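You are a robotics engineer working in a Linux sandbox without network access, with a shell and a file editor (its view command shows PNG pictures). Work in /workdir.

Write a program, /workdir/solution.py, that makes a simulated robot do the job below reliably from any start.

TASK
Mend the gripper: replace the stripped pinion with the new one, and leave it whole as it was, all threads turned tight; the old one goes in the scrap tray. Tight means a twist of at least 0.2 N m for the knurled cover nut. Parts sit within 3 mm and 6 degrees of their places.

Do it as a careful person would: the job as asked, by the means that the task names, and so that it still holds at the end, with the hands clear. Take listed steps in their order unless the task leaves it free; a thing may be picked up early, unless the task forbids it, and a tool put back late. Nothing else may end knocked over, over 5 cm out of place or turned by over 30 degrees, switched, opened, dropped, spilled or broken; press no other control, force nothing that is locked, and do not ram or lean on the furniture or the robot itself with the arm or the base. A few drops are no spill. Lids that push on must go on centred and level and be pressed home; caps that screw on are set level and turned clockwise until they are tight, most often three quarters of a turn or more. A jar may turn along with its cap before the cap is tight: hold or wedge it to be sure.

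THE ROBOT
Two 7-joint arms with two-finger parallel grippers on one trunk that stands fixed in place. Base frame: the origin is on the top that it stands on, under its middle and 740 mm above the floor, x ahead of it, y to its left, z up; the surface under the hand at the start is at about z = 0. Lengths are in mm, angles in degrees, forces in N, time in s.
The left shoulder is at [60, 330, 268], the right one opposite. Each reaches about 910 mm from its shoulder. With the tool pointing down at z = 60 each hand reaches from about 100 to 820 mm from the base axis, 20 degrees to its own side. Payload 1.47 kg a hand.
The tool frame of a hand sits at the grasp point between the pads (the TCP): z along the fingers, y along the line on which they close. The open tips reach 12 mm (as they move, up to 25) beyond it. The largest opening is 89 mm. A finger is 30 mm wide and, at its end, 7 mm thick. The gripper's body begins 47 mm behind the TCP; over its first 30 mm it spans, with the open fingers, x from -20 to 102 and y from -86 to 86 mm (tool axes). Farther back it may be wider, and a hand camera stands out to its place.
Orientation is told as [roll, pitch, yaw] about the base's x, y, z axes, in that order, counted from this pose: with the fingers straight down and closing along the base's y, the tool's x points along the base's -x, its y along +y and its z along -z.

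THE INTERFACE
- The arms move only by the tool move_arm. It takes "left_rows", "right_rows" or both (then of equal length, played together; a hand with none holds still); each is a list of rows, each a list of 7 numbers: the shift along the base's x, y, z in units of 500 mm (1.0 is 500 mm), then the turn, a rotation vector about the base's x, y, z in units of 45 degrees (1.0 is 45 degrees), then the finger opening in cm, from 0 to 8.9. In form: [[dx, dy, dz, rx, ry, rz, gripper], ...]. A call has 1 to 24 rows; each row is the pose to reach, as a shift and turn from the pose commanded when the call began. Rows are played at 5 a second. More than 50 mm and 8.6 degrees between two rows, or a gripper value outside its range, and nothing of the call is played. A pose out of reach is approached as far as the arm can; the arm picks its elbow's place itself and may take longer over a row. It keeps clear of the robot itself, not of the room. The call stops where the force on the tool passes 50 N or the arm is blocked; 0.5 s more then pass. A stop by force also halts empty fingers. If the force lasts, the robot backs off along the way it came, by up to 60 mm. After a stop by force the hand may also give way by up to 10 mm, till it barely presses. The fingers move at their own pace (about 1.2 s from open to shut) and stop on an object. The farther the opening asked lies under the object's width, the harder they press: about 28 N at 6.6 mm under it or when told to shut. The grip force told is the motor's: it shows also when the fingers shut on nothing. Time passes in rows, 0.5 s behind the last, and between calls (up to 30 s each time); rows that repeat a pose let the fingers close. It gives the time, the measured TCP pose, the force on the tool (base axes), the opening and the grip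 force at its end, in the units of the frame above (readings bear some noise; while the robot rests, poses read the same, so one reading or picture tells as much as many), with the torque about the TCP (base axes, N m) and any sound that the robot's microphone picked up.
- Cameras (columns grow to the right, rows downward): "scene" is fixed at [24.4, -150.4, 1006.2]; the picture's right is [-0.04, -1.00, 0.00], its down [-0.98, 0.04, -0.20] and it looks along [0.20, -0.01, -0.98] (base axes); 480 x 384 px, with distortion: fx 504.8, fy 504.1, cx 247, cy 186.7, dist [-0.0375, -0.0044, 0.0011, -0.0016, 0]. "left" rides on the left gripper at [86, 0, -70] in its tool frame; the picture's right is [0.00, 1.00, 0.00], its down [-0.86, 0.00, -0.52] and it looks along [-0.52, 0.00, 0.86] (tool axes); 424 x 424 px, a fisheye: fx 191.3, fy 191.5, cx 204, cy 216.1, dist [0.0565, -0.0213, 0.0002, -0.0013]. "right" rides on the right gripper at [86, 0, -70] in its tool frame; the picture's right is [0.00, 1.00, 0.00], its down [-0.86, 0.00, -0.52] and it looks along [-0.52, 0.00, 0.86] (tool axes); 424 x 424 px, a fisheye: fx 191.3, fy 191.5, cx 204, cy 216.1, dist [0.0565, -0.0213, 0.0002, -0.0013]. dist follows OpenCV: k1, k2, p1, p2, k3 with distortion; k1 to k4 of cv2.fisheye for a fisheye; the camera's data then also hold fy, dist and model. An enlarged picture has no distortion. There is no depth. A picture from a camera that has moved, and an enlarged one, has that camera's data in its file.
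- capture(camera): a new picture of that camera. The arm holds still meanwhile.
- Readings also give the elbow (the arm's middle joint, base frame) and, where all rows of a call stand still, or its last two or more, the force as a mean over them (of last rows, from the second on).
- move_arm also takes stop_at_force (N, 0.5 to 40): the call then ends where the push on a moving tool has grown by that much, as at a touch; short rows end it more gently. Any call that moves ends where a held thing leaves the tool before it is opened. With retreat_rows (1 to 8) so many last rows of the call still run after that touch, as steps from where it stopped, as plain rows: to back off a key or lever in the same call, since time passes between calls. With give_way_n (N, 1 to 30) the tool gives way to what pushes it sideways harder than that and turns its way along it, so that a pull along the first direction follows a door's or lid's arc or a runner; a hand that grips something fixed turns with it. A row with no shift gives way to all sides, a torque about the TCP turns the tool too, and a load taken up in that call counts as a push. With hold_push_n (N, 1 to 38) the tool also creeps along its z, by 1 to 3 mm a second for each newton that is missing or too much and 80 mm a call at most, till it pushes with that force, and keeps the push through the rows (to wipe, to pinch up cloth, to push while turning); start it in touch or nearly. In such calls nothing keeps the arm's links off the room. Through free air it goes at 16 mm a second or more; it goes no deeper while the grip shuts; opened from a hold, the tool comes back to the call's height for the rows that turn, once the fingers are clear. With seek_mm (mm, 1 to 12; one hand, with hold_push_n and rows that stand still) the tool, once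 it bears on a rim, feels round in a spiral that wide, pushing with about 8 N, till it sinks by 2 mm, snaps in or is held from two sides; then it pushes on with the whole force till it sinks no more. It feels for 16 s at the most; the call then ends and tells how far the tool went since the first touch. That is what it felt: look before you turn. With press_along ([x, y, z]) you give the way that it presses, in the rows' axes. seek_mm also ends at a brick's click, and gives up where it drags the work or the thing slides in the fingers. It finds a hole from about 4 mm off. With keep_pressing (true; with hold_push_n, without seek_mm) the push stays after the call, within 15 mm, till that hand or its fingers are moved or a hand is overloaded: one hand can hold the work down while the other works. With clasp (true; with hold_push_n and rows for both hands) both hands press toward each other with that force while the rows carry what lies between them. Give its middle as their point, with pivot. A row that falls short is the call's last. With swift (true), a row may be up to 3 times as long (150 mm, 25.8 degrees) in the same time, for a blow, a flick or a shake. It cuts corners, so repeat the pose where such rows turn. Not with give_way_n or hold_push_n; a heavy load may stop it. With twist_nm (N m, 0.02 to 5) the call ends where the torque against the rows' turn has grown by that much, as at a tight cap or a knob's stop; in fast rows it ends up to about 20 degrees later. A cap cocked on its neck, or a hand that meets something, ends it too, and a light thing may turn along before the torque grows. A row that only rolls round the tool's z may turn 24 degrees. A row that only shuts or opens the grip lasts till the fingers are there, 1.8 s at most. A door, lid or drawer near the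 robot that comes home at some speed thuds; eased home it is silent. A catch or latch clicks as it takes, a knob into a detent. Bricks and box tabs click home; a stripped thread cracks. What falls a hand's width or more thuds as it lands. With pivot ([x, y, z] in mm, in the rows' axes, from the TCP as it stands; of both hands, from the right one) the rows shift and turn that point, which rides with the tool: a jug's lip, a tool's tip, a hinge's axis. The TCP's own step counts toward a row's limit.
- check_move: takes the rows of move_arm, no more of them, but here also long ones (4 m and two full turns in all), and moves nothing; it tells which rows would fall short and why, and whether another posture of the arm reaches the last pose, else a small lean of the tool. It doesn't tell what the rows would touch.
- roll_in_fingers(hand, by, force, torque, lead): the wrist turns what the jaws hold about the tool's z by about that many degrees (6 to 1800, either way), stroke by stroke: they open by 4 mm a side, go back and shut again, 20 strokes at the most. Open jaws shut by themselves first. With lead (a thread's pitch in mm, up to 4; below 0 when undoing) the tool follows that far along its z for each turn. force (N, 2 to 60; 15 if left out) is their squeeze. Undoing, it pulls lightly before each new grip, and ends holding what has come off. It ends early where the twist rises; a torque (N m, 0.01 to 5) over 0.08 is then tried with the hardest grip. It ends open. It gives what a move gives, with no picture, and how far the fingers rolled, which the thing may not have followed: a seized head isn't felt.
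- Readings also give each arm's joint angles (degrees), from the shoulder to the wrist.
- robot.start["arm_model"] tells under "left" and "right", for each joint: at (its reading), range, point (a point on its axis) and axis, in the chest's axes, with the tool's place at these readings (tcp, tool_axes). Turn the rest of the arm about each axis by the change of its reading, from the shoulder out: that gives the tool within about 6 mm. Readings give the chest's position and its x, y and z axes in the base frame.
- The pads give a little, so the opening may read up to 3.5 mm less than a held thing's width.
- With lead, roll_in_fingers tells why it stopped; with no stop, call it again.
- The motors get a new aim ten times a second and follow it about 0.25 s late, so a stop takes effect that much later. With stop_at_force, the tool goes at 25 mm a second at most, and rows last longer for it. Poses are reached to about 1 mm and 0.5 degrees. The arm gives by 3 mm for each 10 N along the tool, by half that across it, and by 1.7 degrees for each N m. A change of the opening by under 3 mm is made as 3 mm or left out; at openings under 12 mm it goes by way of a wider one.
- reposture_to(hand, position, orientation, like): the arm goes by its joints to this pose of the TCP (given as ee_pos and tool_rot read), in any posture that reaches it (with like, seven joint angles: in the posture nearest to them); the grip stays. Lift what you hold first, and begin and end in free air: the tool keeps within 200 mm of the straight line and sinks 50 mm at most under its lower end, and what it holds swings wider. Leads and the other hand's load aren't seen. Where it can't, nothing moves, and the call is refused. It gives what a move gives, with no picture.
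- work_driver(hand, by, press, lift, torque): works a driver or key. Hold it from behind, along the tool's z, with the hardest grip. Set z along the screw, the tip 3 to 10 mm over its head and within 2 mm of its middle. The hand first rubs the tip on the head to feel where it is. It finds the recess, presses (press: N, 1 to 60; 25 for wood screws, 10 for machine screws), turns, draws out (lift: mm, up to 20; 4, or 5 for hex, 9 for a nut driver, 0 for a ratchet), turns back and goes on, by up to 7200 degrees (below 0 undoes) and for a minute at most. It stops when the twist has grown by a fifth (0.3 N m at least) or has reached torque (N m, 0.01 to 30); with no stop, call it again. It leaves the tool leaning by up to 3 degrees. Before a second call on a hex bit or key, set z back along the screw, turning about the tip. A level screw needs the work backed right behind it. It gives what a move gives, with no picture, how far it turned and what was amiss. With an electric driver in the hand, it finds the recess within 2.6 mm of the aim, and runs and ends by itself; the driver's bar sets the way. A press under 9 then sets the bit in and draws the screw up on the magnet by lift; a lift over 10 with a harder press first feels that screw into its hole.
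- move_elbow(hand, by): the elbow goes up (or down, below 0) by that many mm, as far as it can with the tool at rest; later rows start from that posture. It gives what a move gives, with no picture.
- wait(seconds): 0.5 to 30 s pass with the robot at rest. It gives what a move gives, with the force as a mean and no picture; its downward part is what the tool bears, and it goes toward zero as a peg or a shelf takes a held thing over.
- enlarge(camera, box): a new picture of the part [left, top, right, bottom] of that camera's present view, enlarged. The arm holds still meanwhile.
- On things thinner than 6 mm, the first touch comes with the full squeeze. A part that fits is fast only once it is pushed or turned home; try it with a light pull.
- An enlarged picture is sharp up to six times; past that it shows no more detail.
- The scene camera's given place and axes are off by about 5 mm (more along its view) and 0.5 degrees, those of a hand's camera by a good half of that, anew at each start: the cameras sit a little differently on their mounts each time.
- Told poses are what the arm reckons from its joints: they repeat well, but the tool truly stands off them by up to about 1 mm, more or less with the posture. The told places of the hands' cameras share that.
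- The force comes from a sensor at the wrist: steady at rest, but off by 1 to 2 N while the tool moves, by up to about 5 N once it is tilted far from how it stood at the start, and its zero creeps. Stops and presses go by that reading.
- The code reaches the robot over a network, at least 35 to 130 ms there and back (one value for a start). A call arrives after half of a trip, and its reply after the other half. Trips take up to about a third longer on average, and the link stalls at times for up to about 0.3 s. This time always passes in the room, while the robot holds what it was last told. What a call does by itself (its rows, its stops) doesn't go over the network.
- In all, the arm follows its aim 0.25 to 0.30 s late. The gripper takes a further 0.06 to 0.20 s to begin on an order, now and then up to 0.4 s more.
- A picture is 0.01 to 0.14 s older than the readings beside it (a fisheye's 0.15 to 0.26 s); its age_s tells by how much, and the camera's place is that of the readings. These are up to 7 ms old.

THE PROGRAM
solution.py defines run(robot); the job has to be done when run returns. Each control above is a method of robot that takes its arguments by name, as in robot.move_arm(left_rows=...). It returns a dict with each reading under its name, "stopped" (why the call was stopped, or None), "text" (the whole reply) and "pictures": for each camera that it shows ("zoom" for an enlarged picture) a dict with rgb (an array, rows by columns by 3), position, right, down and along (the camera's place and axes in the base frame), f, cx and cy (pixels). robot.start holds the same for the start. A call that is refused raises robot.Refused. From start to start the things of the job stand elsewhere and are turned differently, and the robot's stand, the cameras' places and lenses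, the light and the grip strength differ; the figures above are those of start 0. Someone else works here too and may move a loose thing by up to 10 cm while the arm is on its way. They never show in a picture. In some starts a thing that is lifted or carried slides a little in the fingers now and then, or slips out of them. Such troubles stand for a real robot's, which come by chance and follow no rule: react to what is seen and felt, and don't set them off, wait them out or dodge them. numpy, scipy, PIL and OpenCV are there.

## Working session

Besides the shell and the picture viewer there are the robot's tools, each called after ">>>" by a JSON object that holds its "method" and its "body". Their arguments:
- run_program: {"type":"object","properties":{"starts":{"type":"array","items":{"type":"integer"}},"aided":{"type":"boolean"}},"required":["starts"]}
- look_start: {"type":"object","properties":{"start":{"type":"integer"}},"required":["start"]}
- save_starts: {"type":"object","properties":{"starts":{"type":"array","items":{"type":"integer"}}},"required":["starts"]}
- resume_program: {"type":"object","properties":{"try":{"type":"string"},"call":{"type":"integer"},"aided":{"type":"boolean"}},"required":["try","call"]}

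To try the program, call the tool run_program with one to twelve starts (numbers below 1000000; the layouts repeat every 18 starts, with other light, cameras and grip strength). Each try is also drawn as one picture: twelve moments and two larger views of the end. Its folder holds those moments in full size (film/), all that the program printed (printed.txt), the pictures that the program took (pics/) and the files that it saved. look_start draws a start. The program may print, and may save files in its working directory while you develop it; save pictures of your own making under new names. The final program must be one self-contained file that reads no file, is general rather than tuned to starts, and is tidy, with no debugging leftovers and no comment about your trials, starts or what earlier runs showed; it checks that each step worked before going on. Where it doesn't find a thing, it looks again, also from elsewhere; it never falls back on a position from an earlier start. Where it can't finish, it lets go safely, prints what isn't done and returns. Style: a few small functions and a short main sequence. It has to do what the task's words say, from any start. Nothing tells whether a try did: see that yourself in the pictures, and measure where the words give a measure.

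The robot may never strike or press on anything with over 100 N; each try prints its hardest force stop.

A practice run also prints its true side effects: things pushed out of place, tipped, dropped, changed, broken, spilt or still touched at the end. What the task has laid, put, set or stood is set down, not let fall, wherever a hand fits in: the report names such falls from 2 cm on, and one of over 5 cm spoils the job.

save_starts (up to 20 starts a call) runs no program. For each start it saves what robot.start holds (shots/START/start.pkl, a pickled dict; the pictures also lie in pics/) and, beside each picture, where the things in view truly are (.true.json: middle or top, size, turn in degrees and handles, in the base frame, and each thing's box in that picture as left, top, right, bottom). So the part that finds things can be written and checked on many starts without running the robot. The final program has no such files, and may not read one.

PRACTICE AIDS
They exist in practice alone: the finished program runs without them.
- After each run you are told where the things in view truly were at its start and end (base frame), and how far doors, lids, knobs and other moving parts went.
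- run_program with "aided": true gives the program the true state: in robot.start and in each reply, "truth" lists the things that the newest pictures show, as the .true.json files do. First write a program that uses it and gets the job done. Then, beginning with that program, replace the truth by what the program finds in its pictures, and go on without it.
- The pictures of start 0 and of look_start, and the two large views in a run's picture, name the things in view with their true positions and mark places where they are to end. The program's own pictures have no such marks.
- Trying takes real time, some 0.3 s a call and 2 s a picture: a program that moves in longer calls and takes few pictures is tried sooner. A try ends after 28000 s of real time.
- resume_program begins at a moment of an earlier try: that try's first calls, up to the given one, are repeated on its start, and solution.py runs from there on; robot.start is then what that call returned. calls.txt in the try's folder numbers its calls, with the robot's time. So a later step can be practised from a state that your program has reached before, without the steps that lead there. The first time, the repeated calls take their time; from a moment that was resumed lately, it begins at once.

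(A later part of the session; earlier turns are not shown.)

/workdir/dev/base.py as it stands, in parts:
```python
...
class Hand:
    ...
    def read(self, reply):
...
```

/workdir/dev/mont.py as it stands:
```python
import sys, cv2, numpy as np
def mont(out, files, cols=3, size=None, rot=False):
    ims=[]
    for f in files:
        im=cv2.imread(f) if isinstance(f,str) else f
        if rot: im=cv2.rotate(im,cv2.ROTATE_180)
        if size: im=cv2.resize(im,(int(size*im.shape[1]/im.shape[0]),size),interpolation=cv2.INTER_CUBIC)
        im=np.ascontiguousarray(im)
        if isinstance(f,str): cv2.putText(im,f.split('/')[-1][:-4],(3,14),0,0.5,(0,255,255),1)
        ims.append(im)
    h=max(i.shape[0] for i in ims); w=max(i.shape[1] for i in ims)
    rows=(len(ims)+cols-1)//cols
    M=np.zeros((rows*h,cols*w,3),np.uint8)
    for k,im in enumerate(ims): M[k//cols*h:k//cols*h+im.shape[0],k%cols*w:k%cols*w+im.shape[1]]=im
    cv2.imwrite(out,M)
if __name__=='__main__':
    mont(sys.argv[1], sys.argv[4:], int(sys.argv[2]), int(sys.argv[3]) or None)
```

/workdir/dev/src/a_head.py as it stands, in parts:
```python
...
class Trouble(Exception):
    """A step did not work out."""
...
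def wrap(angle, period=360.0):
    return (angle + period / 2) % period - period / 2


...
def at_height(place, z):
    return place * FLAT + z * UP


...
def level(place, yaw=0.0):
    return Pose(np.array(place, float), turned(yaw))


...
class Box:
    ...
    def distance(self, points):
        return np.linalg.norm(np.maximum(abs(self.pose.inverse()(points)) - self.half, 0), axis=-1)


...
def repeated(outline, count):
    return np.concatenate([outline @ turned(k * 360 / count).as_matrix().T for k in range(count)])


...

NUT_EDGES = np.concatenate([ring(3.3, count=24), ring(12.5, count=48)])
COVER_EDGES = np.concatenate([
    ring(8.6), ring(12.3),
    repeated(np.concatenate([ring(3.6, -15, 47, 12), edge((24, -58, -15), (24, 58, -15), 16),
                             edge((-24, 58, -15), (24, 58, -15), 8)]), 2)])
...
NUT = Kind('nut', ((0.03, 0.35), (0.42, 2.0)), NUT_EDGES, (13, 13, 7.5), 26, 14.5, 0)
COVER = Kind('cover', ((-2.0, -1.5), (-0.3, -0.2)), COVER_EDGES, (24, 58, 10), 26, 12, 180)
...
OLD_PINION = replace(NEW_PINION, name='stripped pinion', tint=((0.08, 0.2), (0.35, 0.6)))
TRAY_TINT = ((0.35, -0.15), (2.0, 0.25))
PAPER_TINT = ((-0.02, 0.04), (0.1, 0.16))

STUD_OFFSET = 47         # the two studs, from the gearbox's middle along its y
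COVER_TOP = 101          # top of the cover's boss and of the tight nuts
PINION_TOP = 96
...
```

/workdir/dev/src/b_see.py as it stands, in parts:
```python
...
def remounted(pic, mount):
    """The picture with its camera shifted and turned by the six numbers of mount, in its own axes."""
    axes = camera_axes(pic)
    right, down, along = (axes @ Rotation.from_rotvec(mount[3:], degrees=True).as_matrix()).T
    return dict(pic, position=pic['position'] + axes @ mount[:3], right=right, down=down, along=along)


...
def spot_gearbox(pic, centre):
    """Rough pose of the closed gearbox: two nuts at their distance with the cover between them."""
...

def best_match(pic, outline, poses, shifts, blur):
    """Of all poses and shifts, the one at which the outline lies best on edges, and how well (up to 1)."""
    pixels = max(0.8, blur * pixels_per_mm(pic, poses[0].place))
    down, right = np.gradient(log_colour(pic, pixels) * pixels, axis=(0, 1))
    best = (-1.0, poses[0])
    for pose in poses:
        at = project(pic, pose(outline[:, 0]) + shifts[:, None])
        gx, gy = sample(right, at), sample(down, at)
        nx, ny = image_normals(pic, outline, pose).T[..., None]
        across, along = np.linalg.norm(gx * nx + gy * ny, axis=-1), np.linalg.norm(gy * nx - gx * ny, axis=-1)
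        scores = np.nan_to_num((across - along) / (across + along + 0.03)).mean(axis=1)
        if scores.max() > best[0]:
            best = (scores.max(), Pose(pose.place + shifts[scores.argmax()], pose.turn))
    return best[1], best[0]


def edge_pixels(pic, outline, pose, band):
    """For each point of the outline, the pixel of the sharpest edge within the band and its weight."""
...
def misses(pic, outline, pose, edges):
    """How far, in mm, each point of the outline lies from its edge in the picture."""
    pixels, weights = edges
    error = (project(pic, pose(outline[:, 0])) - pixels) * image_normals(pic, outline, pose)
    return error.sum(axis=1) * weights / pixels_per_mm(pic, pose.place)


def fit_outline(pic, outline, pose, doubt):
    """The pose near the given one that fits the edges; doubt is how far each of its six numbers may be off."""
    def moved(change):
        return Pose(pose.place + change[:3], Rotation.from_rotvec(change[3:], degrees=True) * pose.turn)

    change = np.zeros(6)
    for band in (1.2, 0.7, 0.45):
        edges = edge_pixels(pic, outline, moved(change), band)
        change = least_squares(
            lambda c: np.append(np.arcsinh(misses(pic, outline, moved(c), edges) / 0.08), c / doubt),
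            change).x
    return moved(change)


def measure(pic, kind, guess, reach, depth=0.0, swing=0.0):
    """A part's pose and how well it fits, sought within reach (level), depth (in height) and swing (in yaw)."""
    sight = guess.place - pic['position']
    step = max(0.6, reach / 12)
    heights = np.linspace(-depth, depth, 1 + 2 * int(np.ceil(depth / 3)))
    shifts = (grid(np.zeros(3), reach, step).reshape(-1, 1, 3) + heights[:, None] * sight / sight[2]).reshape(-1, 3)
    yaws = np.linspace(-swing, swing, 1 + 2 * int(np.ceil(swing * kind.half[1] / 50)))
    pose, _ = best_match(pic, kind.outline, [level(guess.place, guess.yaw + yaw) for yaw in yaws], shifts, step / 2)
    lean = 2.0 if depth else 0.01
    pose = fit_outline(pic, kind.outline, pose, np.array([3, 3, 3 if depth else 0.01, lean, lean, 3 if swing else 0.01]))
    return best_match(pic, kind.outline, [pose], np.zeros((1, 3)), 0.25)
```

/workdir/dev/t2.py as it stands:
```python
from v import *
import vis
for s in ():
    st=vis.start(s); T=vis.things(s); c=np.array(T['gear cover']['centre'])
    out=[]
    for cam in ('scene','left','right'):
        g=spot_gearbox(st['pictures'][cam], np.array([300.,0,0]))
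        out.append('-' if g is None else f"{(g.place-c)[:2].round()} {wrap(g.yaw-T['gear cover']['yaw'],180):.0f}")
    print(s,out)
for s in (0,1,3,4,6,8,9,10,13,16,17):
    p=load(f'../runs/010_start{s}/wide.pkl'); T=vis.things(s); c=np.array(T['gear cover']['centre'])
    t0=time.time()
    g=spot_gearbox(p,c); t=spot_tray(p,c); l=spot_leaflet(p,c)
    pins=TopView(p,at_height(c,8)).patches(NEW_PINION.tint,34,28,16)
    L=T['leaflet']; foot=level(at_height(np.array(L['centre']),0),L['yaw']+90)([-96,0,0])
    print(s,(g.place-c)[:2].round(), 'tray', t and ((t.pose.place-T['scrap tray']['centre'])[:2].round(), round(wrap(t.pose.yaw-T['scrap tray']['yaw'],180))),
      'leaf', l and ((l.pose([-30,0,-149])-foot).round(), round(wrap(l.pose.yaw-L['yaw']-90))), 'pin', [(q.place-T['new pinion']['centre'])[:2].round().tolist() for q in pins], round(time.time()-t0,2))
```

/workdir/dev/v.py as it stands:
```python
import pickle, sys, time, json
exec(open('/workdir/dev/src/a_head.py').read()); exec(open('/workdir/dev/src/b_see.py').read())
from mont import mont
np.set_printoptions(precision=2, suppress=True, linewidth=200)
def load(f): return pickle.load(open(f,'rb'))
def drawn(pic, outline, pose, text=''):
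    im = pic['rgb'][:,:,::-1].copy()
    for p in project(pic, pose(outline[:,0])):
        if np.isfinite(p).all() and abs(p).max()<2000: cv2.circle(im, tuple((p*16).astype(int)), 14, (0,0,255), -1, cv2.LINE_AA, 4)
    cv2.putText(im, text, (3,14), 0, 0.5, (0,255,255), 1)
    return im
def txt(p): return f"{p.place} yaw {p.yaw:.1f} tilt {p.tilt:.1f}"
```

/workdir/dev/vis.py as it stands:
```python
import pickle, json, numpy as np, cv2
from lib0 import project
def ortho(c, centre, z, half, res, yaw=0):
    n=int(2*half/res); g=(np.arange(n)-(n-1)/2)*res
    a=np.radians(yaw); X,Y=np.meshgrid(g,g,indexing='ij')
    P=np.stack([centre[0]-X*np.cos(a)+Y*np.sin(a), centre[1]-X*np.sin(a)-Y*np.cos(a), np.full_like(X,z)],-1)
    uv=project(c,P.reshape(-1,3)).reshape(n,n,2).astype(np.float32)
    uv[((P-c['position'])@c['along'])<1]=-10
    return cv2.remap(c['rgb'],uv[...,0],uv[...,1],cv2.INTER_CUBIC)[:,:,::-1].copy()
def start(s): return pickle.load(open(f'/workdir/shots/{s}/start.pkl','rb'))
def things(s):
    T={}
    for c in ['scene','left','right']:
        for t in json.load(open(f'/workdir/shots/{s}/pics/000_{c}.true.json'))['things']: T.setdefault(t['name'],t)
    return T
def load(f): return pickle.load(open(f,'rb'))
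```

View /workdir/dev/m1.png

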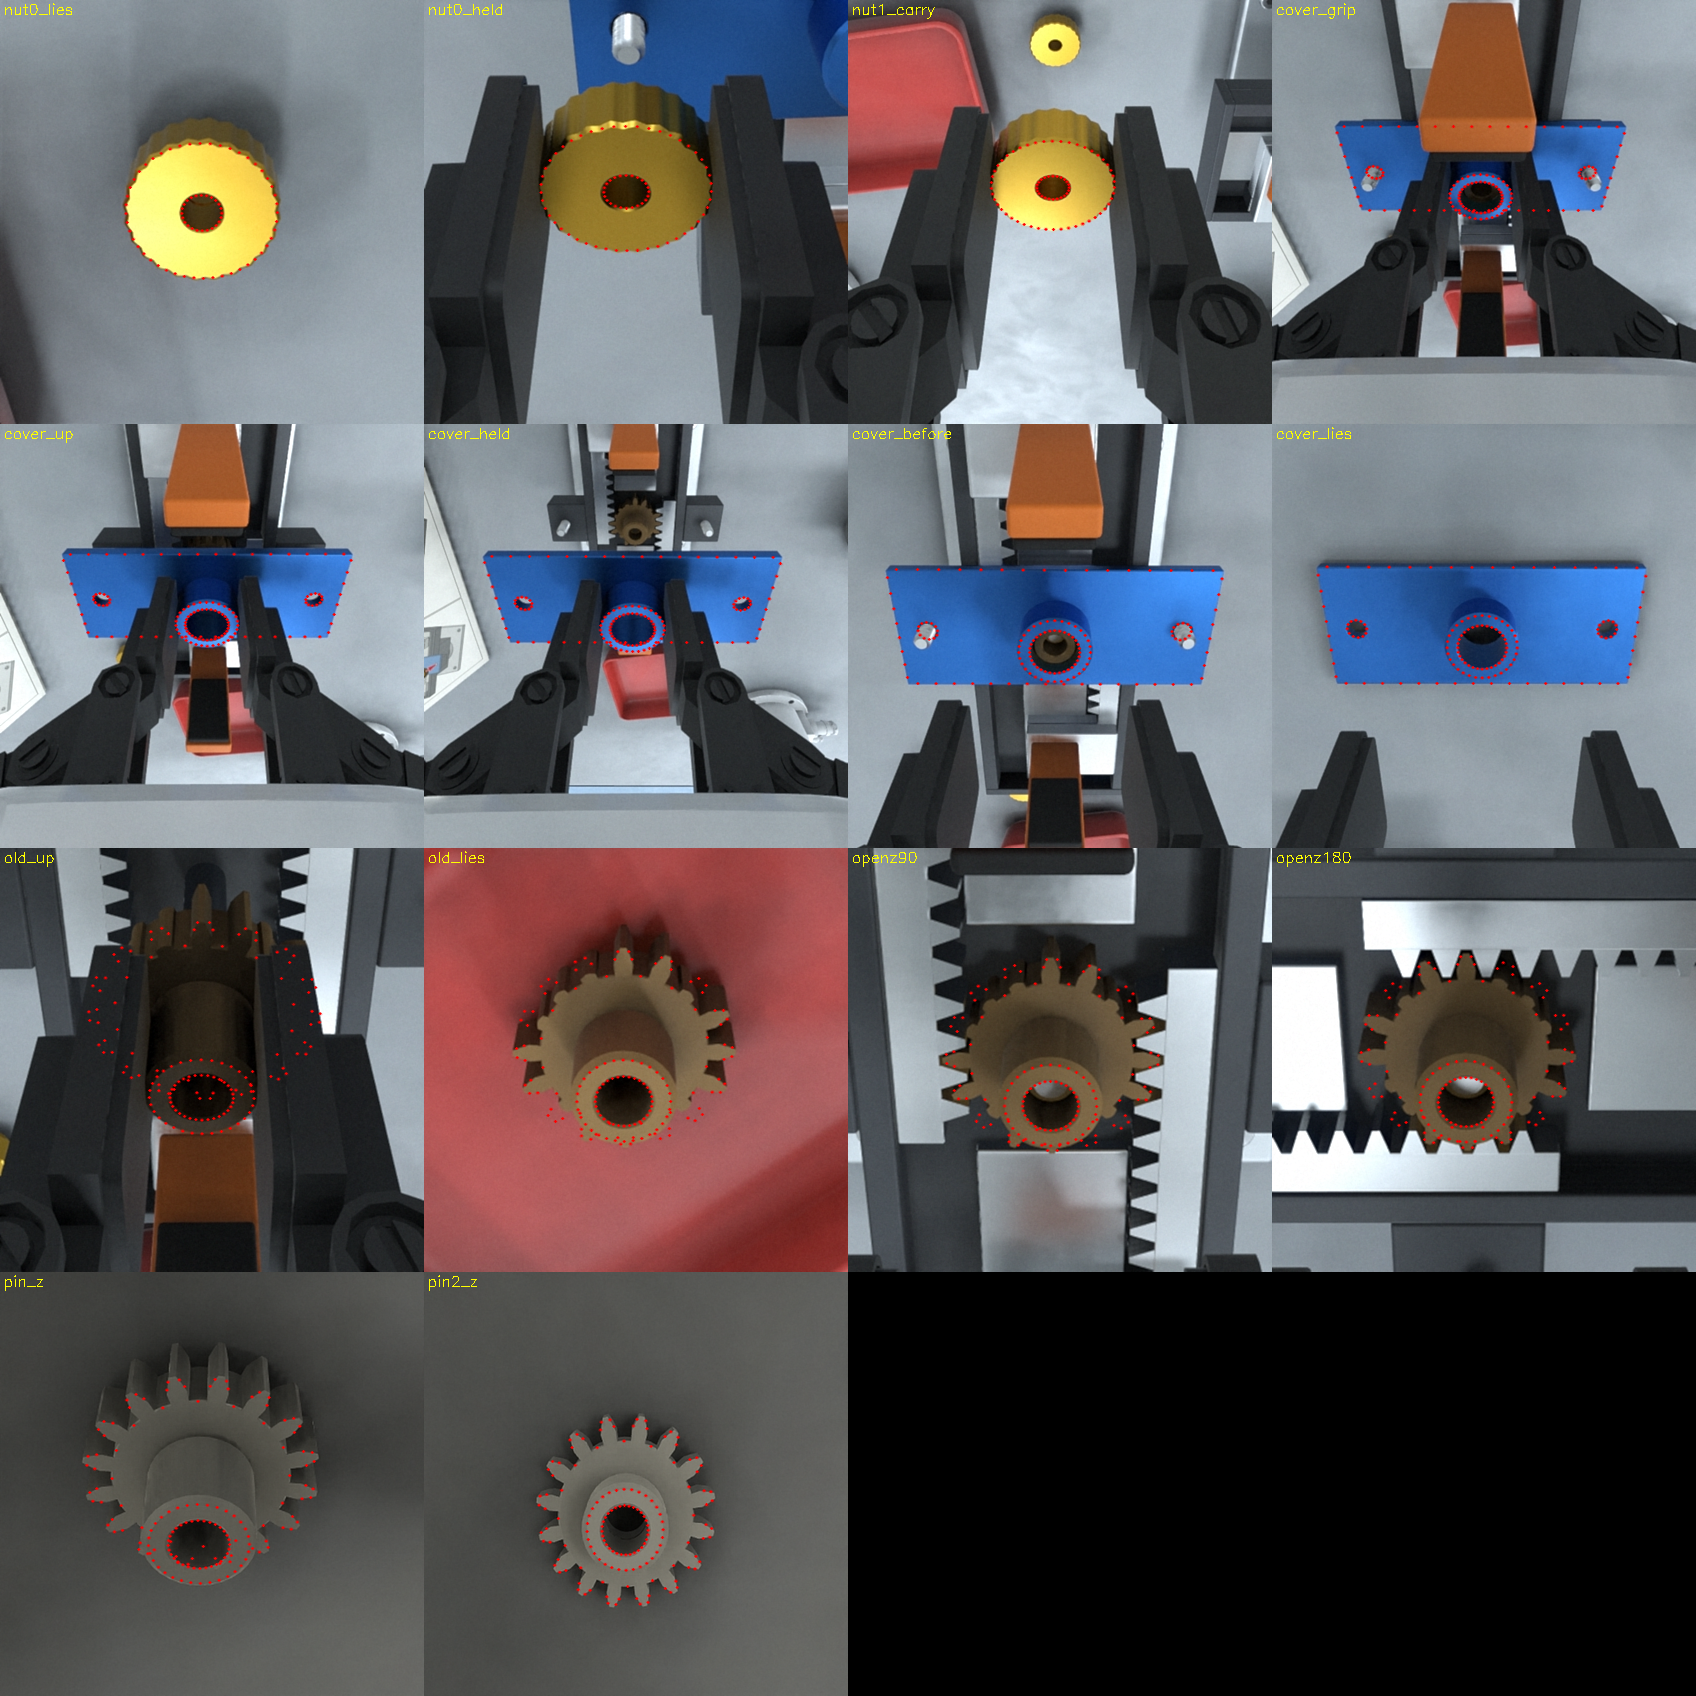

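```bash
cd /workdir/dev; python3 - <<'E'
import re
s=open('src/b_see.py').read()
s=s.replace('''def measure(pic, kind, guess, reach, depth=0.0, swing=0.0):
    """A part's pose and how well it fits, sought within reach (level), depth (in height) and swing (in yaw)."""
    sight''','''def unhidden(pic, outline, pose, boxes):
    """The points of the outline that none of the boxes hides from the camera."""
    points = pose(outline[:, 0])
    probes = points + (pic['position'] - points) * np.linspace(0.02, 0.5, 40)[:, None, None]
    return outline[np.all([box.distance(probes).min(axis=0) > 0 for box in boxes], axis=0)]


def measure(pic, kind, guess, reach, depth=0.0, swing=0.0, hiders=()):
    """A part's pose and how well it fits, sought within reach (level), depth (in height) and swing (in yaw)."""
    core = Box(guess * level([0, 0, -kind.height / 2]), (0.45 * kind.width, 0.45 * kind.width, kind.height / 2))
    outline = unhidden(pic, kind.outline, guess, [core, *hiders])
    sight''')
s=s.replace("best_match(pic, kind.outline,","best_match(pic, outline,").replace("fit_outline(pic, kind.outline,","fit_outline(pic, outline,")
s+='''def calibrate(pics, rough):
    """The hand camera's true mounting and the gearbox's pose, from views of it at several yaws."""
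    fits = [measure(pic, CLOSED, rough, reach=10, depth=6, swing=2) for pic in pics]
    views = [(pic, edge_pixels(pic, CLOSED.outline, pose, 0.5))
             for pic, (pose, score) in zip(pics, fits) if score > GOOD_FIT]
    if len(views) < 3:
        raise Trouble('the gearbox does not show clearly from close by')

    def gearbox(numbers):
        return level(rough.place + [*numbers[6:8], 0], rough.yaw + numbers[8])

    def residuals(numbers, scale):
        errors = [misses(remounted(pic, numbers[:6]), CLOSED.outline, gearbox(numbers), edges) for pic, edges in views]
        return np.append(np.arcsinh(np.concatenate(errors) / scale), numbers[:6] / [2, 2, 2, 0.2, 0.2, 0.2])

    numbers = np.zeros(9)
    for scale in (2.0, 0.25):
        numbers = least_squares(residuals, numbers, args=(scale,)).x
    return numbers[:6], gearbox(numbers)


'''
open('src/b_see.py','w').write(s)
s=open('src/a_head.py').read()
s=s.replace('''TRAY_TINT =''','''CLOSED = replace(COVER, outline=np.concatenate([
    COVER_EDGES[abs(COVER_EDGES[:, 0, 1]) < 32], repeated(NUT_EDGES + [[0, STUD_OFFSET, 0], [0, 0, 0]], 2)]))
GOOD_FIT = 0.3
TRAY_TINT =''')
s=s.replace('''STUD_OFFSET = 47         # the two studs, from the gearbox's middle along its y
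''','').replace('''NUT_EDGES = ''','''STUD_OFFSET = 47         # the two studs, from the gearbox's middle along its y
NUT_EDGES = ''',1)
open('src/a_head.py','w').write(s)
E
sed -i "s/'tray', t and ((t.pose.place-T\['scrap tray'\]/'tray', t and 'scrap tray' in T and ((t.pose.place-T['scrap tray']/" t2.py; python3 t2.py
cat > t4.py <<'E'
from v import *
import vis, glob
for s in (0,1,3,6,8,9,10,13,16,17):
    T=vis.things(s); c=at_height(np.array(T['gear cover']['centre']),101)
    g=spot_gearbox(load(f'../runs/010_start{s}/wide.pkl'),c)
    pics=[load(f) for f in sorted(glob.glob(f'../runs/010_start{s}/cal?.pkl'))]
    t0=time.time(); m,G=calibrate(pics,g)
    print(s,m,G.place-c,round(wrap(G.yaw-T['gear cover']['yaw'],180),2),round(time.time()-t0,1))
    for p in pics:
        q,sc=measure(remounted(p,m),CLOSED,G,3,3,1); q2,_=measure(remounted(p,m),CLOSED,G,3,0,1)
        n=[measure(remounted(p,m),NUT,G*level([0,y,0]),3)[0].place-G([0,y,0]) for y in (47,-47)]
        print('    ',q.place-G.place,round(wrap(q.yaw-G.yaw),2),round(q.tilt,1),round(sc,2),(q2.place-G.place)[:2],n[0][:2],n[1][:2])
E
python3 t4.py
```

```text
0 [-6.  0.] tray (array([-7., -1.]), 0) leaf (array([-1., -1.,  0.]), 1) pin [[-7.0, -1.0], [394.0, 456.0], [364.0, -156.0], [433.0, 323.0]] 0.25
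1 [2. 0.] tray (array([ 3., -6.]), 0) leaf (array([8., 4., 0.]), -1) pin [[3.0, 4.0], [-334.0, 594.0]] 0.22
3 [ 0. -3.] tray (array([ 1., -4.]), 0) leaf (array([13., -3.,  0.]), -1) pin [[2.0, -4.0], [583.0, 300.0], [673.0, -268.0]] 0.19
4 [-1. -2.] tray False leaf (array([  1., -12.,   0.]), 1) pin [[-1.0, 0.0], [-200.0, 273.0], [-369.0, 412.0], [203.0, -123.0]] 0.19
6 [-0. -6.] tray (array([ 0., -7.]), 0) leaf (array([ 3., -3.,  0.]), -1) pin [[-1.0, -7.0], [471.0, 291.0], [554.0, -501.0], [540.0, 267.0], [-56.0, 345.0], [527.0, 322.0]] 0.22
8 [-2. -0.] tray (array([-1., -1.]), 1) leaf (array([ 4., -2.,  0.]), 0) pin [[0.0, 1.0], [532.0, -150.0], [-118.0, 493.0]] 0.22
9 [ 4. -3.] tray (array([ 4., -6.]), 0) leaf (array([13., -6.,  0.]), 0) pin [[4.0, -6.0], [467.0, -234.0], [386.0, -197.0]] 0.22
10 [ 1. -0.] tray False leaf (array([5., 3., 0.]), -1) pin [[497.0, -159.0], [1.0, 0.0], [-49.0, 184.0]] 0.24
13 [-0. -3.] tray (array([ 1., -3.]), 1) leaf (array([ 2., -5.,  0.]), 0) pin [[-4.0, 0.0]] 0.24
16 [ 2. -3.] tray (array([ 1., -4.]), 0) leaf (array([6., 2., 0.]), 0) pin [[3.0, -8.0], [394.0, 607.0], [462.0, 579.0], [433.0, 605.0]] 0.23
17 [ 0. -0.] tray (array([1., 1.]), 0) leaf (array([4., 3., 0.]), -1) pin [[0.0, 2.0], [537.0, 330.0], [553.0, 307.0], [633.0, 351.0]] 0.22
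0 [ 0.96  3.36  0.71 -0.5  -0.08  0.05] [0.   0.73 0.  ] -0.05 2.7
     [ 0.03 -0.01 -0.23] -0.0 0.4 0.69 [-0.02  0.03] [-0.01 -0.01] [-0.1  0. ]
     [ 0.11 -0.06  0.03] -0.03 0.1 0.7 [ 0.12 -0.04] [ 0.09 -0.03] [ 0.09 -0.04]
     [-0.37  0.05 -0.43] -0.01 0.4 0.73 [-0.18  0.02] [-0.25  0.03] [-0.14  0.02]
     [0.46 0.28 0.47] -0.08 0.6 0.57 [0.23 0.08] [0.1  0.28] [0.29 0.07]
1 [-2.41  1.15 -6.48  0.03  0.28  0.23] [-0.32  0.01  0.  ] -0.06 2.7
     [-0.02 -0.04  0.18] 0.12 0.3 0.69 [ 0.06 -0.01] [ 0.07 -0.1 ] [-0.15  0.1 ]
     [-0.11  0.16 -0.08] 0.09 0.6 0.69 [-0.2   0.09] [-0.2  0.2] [-0.2   0.03]
     [-0.3   0.02 -1.09] -0.02 0.7 0.72 [0.2  0.05] [ 0.34 -0.  ] [ 0.16 -0.02]
     [0.08 0.18 0.37] -0.04 1.0 0.61 [-0.13 -0.06] [-0.02  0.14] [-0.1  -0.06]
3 [-0.24 -1.34  1.71 -0.09  0.37 -0.33] [ 0.05 -0.46  0.  ] 0.45 2.5
     [-0.31  0.04  0.83] 0.07 0.6 0.68 [-0.01  0.  ] [-0.03  0.07] [-0.02 -0.04]
     [-0.22 -0.08  0.08] -0.45 1.2 0.67 [-0.01  0.09] [0.1  0.02] [-0.07  0.  ]
     [-0.19 -0.02 -0.51] -0.08 0.2 0.72 [ 0.03 -0.03] [ 0.03 -0.07] [0.21 0.04]
     [0.23 0.33 0.58] 0.11 1.5 0.59 [-0.08 -0.03] [-0.07  0.04] [0.07 0.13]
6 [ 2.34 -1.47 -0.95 -0.3   0.32 -0.14] [-0.04  0.15  0.  ] 0.22 2.6
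     [-0.02  0.02  0.  ] 0.03 0.2 0.69 [-0.04  0.04] [-0.23  0.08] [-0.  0.]
     [ 0.23  0.07 -0.04] 0.42 0.7 0.63 [0.08 0.07] [-0.03  0.14] [0.11 0.04]
     [-0.07 -0.02 -0.12] -0.05 0.4 0.71 [-0.03 -0.02] [ 0.09 -0.09] [-0.21  0.01]
     [-0.13  0.   -0.31] -0.02 1.0 0.6 [0.05 0.03] [0.14 0.05] [-0.    0.09]
8 [-0.67  3.2  -1.11  0.27  0.02  0.08] [0.   0.31 0.  ] 0.15 2.6
     [-0.2  -0.03  0.73] 0.12 0.6 0.72 [ 0.01 -0.04] [ 0.06 -0.1 ] [-0.26  0.09]
     [-0.01  0.03  0.08] 0.33 0.6 0.69 [-0.11 -0.03] [-0.23  0.06] [-0.09 -0.15]
     [ 0.06  0.03 -0.2 ] -0.02 0.2 0.73 [ 0.15 -0.  ] [0.37 0.01] [0.19 0.03]
     [0.14 0.22 0.44] -0.03 1.3 0.56 [-0.11 -0.03] [-0.01  0.09] [-0.13 -0.08]
9 [ 1.2  -0.43 -5.51 -0.04  0.25 -0.11] [0.1  0.04 0.  ] 0.0 2.6
     [-0.27 -0.01  0.66] 0.13 0.2 0.72 [-0.04 -0.03] [-0.12 -0.08] [ 0.09 -0.  ]
     [-0.04  0.11 -0.06] 0.07 0.4 0.7 [-0.04  0.1 ] [-0.11 -0.01] [-0.07  0.1 ]
     [-0.41 -0.   -1.02] -0.11 0.4 0.71 [ 0.1  -0.03] [0.22 0.02] [ 0.   -0.11]
     [0.2  0.27 0.44] 0.04 1.5 0.61 [0.01 0.03] [0.12 0.08] [-0.01 -0.14]
10 [-0.57 -3.19  1.54 -0.07 -0.21  0.14] [-0.65 -0.8   0.  ] -0.18 2.5
     [-0.25  0.13  0.77] -0.18 0.6 0.67 [0.   0.02] [ 0.06 -0.01] [-0.02  0.06]
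     [-0.11  0.33 -0.51] -0.12 0.4 0.68 [0.   0.08] [-0.01  0.17] [-0.04 -0.17]
     [ 0.2   0.   -0.03] 0.05 0.4 0.7 [ 0.23 -0.02] [ 0.03 -0.17] [ 0.3  -0.05]
     [-0.48 -0.2  -0.45] 0.13 0.4 0.66 [-0.2  -0.05] [ 0.33 -0.05] [-0.25  0.03]
13 [ 4.82  0.62 -4.45 -0.1  -0.71  0.09] [-0.69 -0.38  0.  ] -0.49 2.6
     [0.06 0.18 0.11] -0.05 0.6 0.63 [0.02 0.11] [-0.21  0.  ] [0.23 0.07]
     [ 0.03  0.03 -0.26] -0.32 0.4 0.64 [ 0.07 -0.1 ] [ 0.09 -0.33] [-0.02  0.03]
     [-0.01 -0.03 -0.25] -0.06 0.2 0.67 [ 0.09 -0.06] [ 0.24 -0.11] [ 0.13 -0.02]
     [-0.22 -0.06 -0.09] 0.05 0.4 0.67 [-0.24 -0.05] [-0.21  0.  ] [0.21 0.03]
16 [ 2.13 -1.16 -2.96 -0.09 -0.28  0.29] [ 0.07 -0.58  0.  ] -0.15 2.6
     [-0.28 -0.02  0.72] 0.12 0.4 0.71 [-0.05 -0.02] [-0.04 -0.09] [0.04 0.08]
     [ 0.07 -0.09  0.15] 0.32 0.6 0.69 [-0.03  0.01] [-0.08 -0.02] [-0.1   0.01]
     [-0.28  0.13 -0.56] -0.06 0.5 0.72 [0.01 0.07] [0.12 0.08] [0.02 0.01]
     [0.4  0.4  0.62] -0.09 2.0 0.56 [0.12 0.1 ] [0.02 0.29] [ 0.14 -0.01]
17 [ 0.73 -1.1  -0.03 -0.09 -0.22  0.19] [0.19 0.18 0.  ] -0.35 2.9
     [-0.14  0.02  0.56] 0.09 0.6 0.7 [-0.01  0.03] [-0.11  0.11] [ 0.07 -0.02]
     [-0.23 -0.32  0.49] -0.7 1.6 0.63 [ 0.2  -0.02] [0.27 0.11] [ 0.1  -0.03]
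     [-0.36  0.09 -0.77] -0.14 0.4 0.7 [-0.03  0.04] [ 0.02 -0.05] [-0.13 -0.05]
     [0.51 0.37 0.83] 0.13 1.3 0.62 [ 0.04 -0.02] [ 0.04 -0.11] [0.09 0.09]
```

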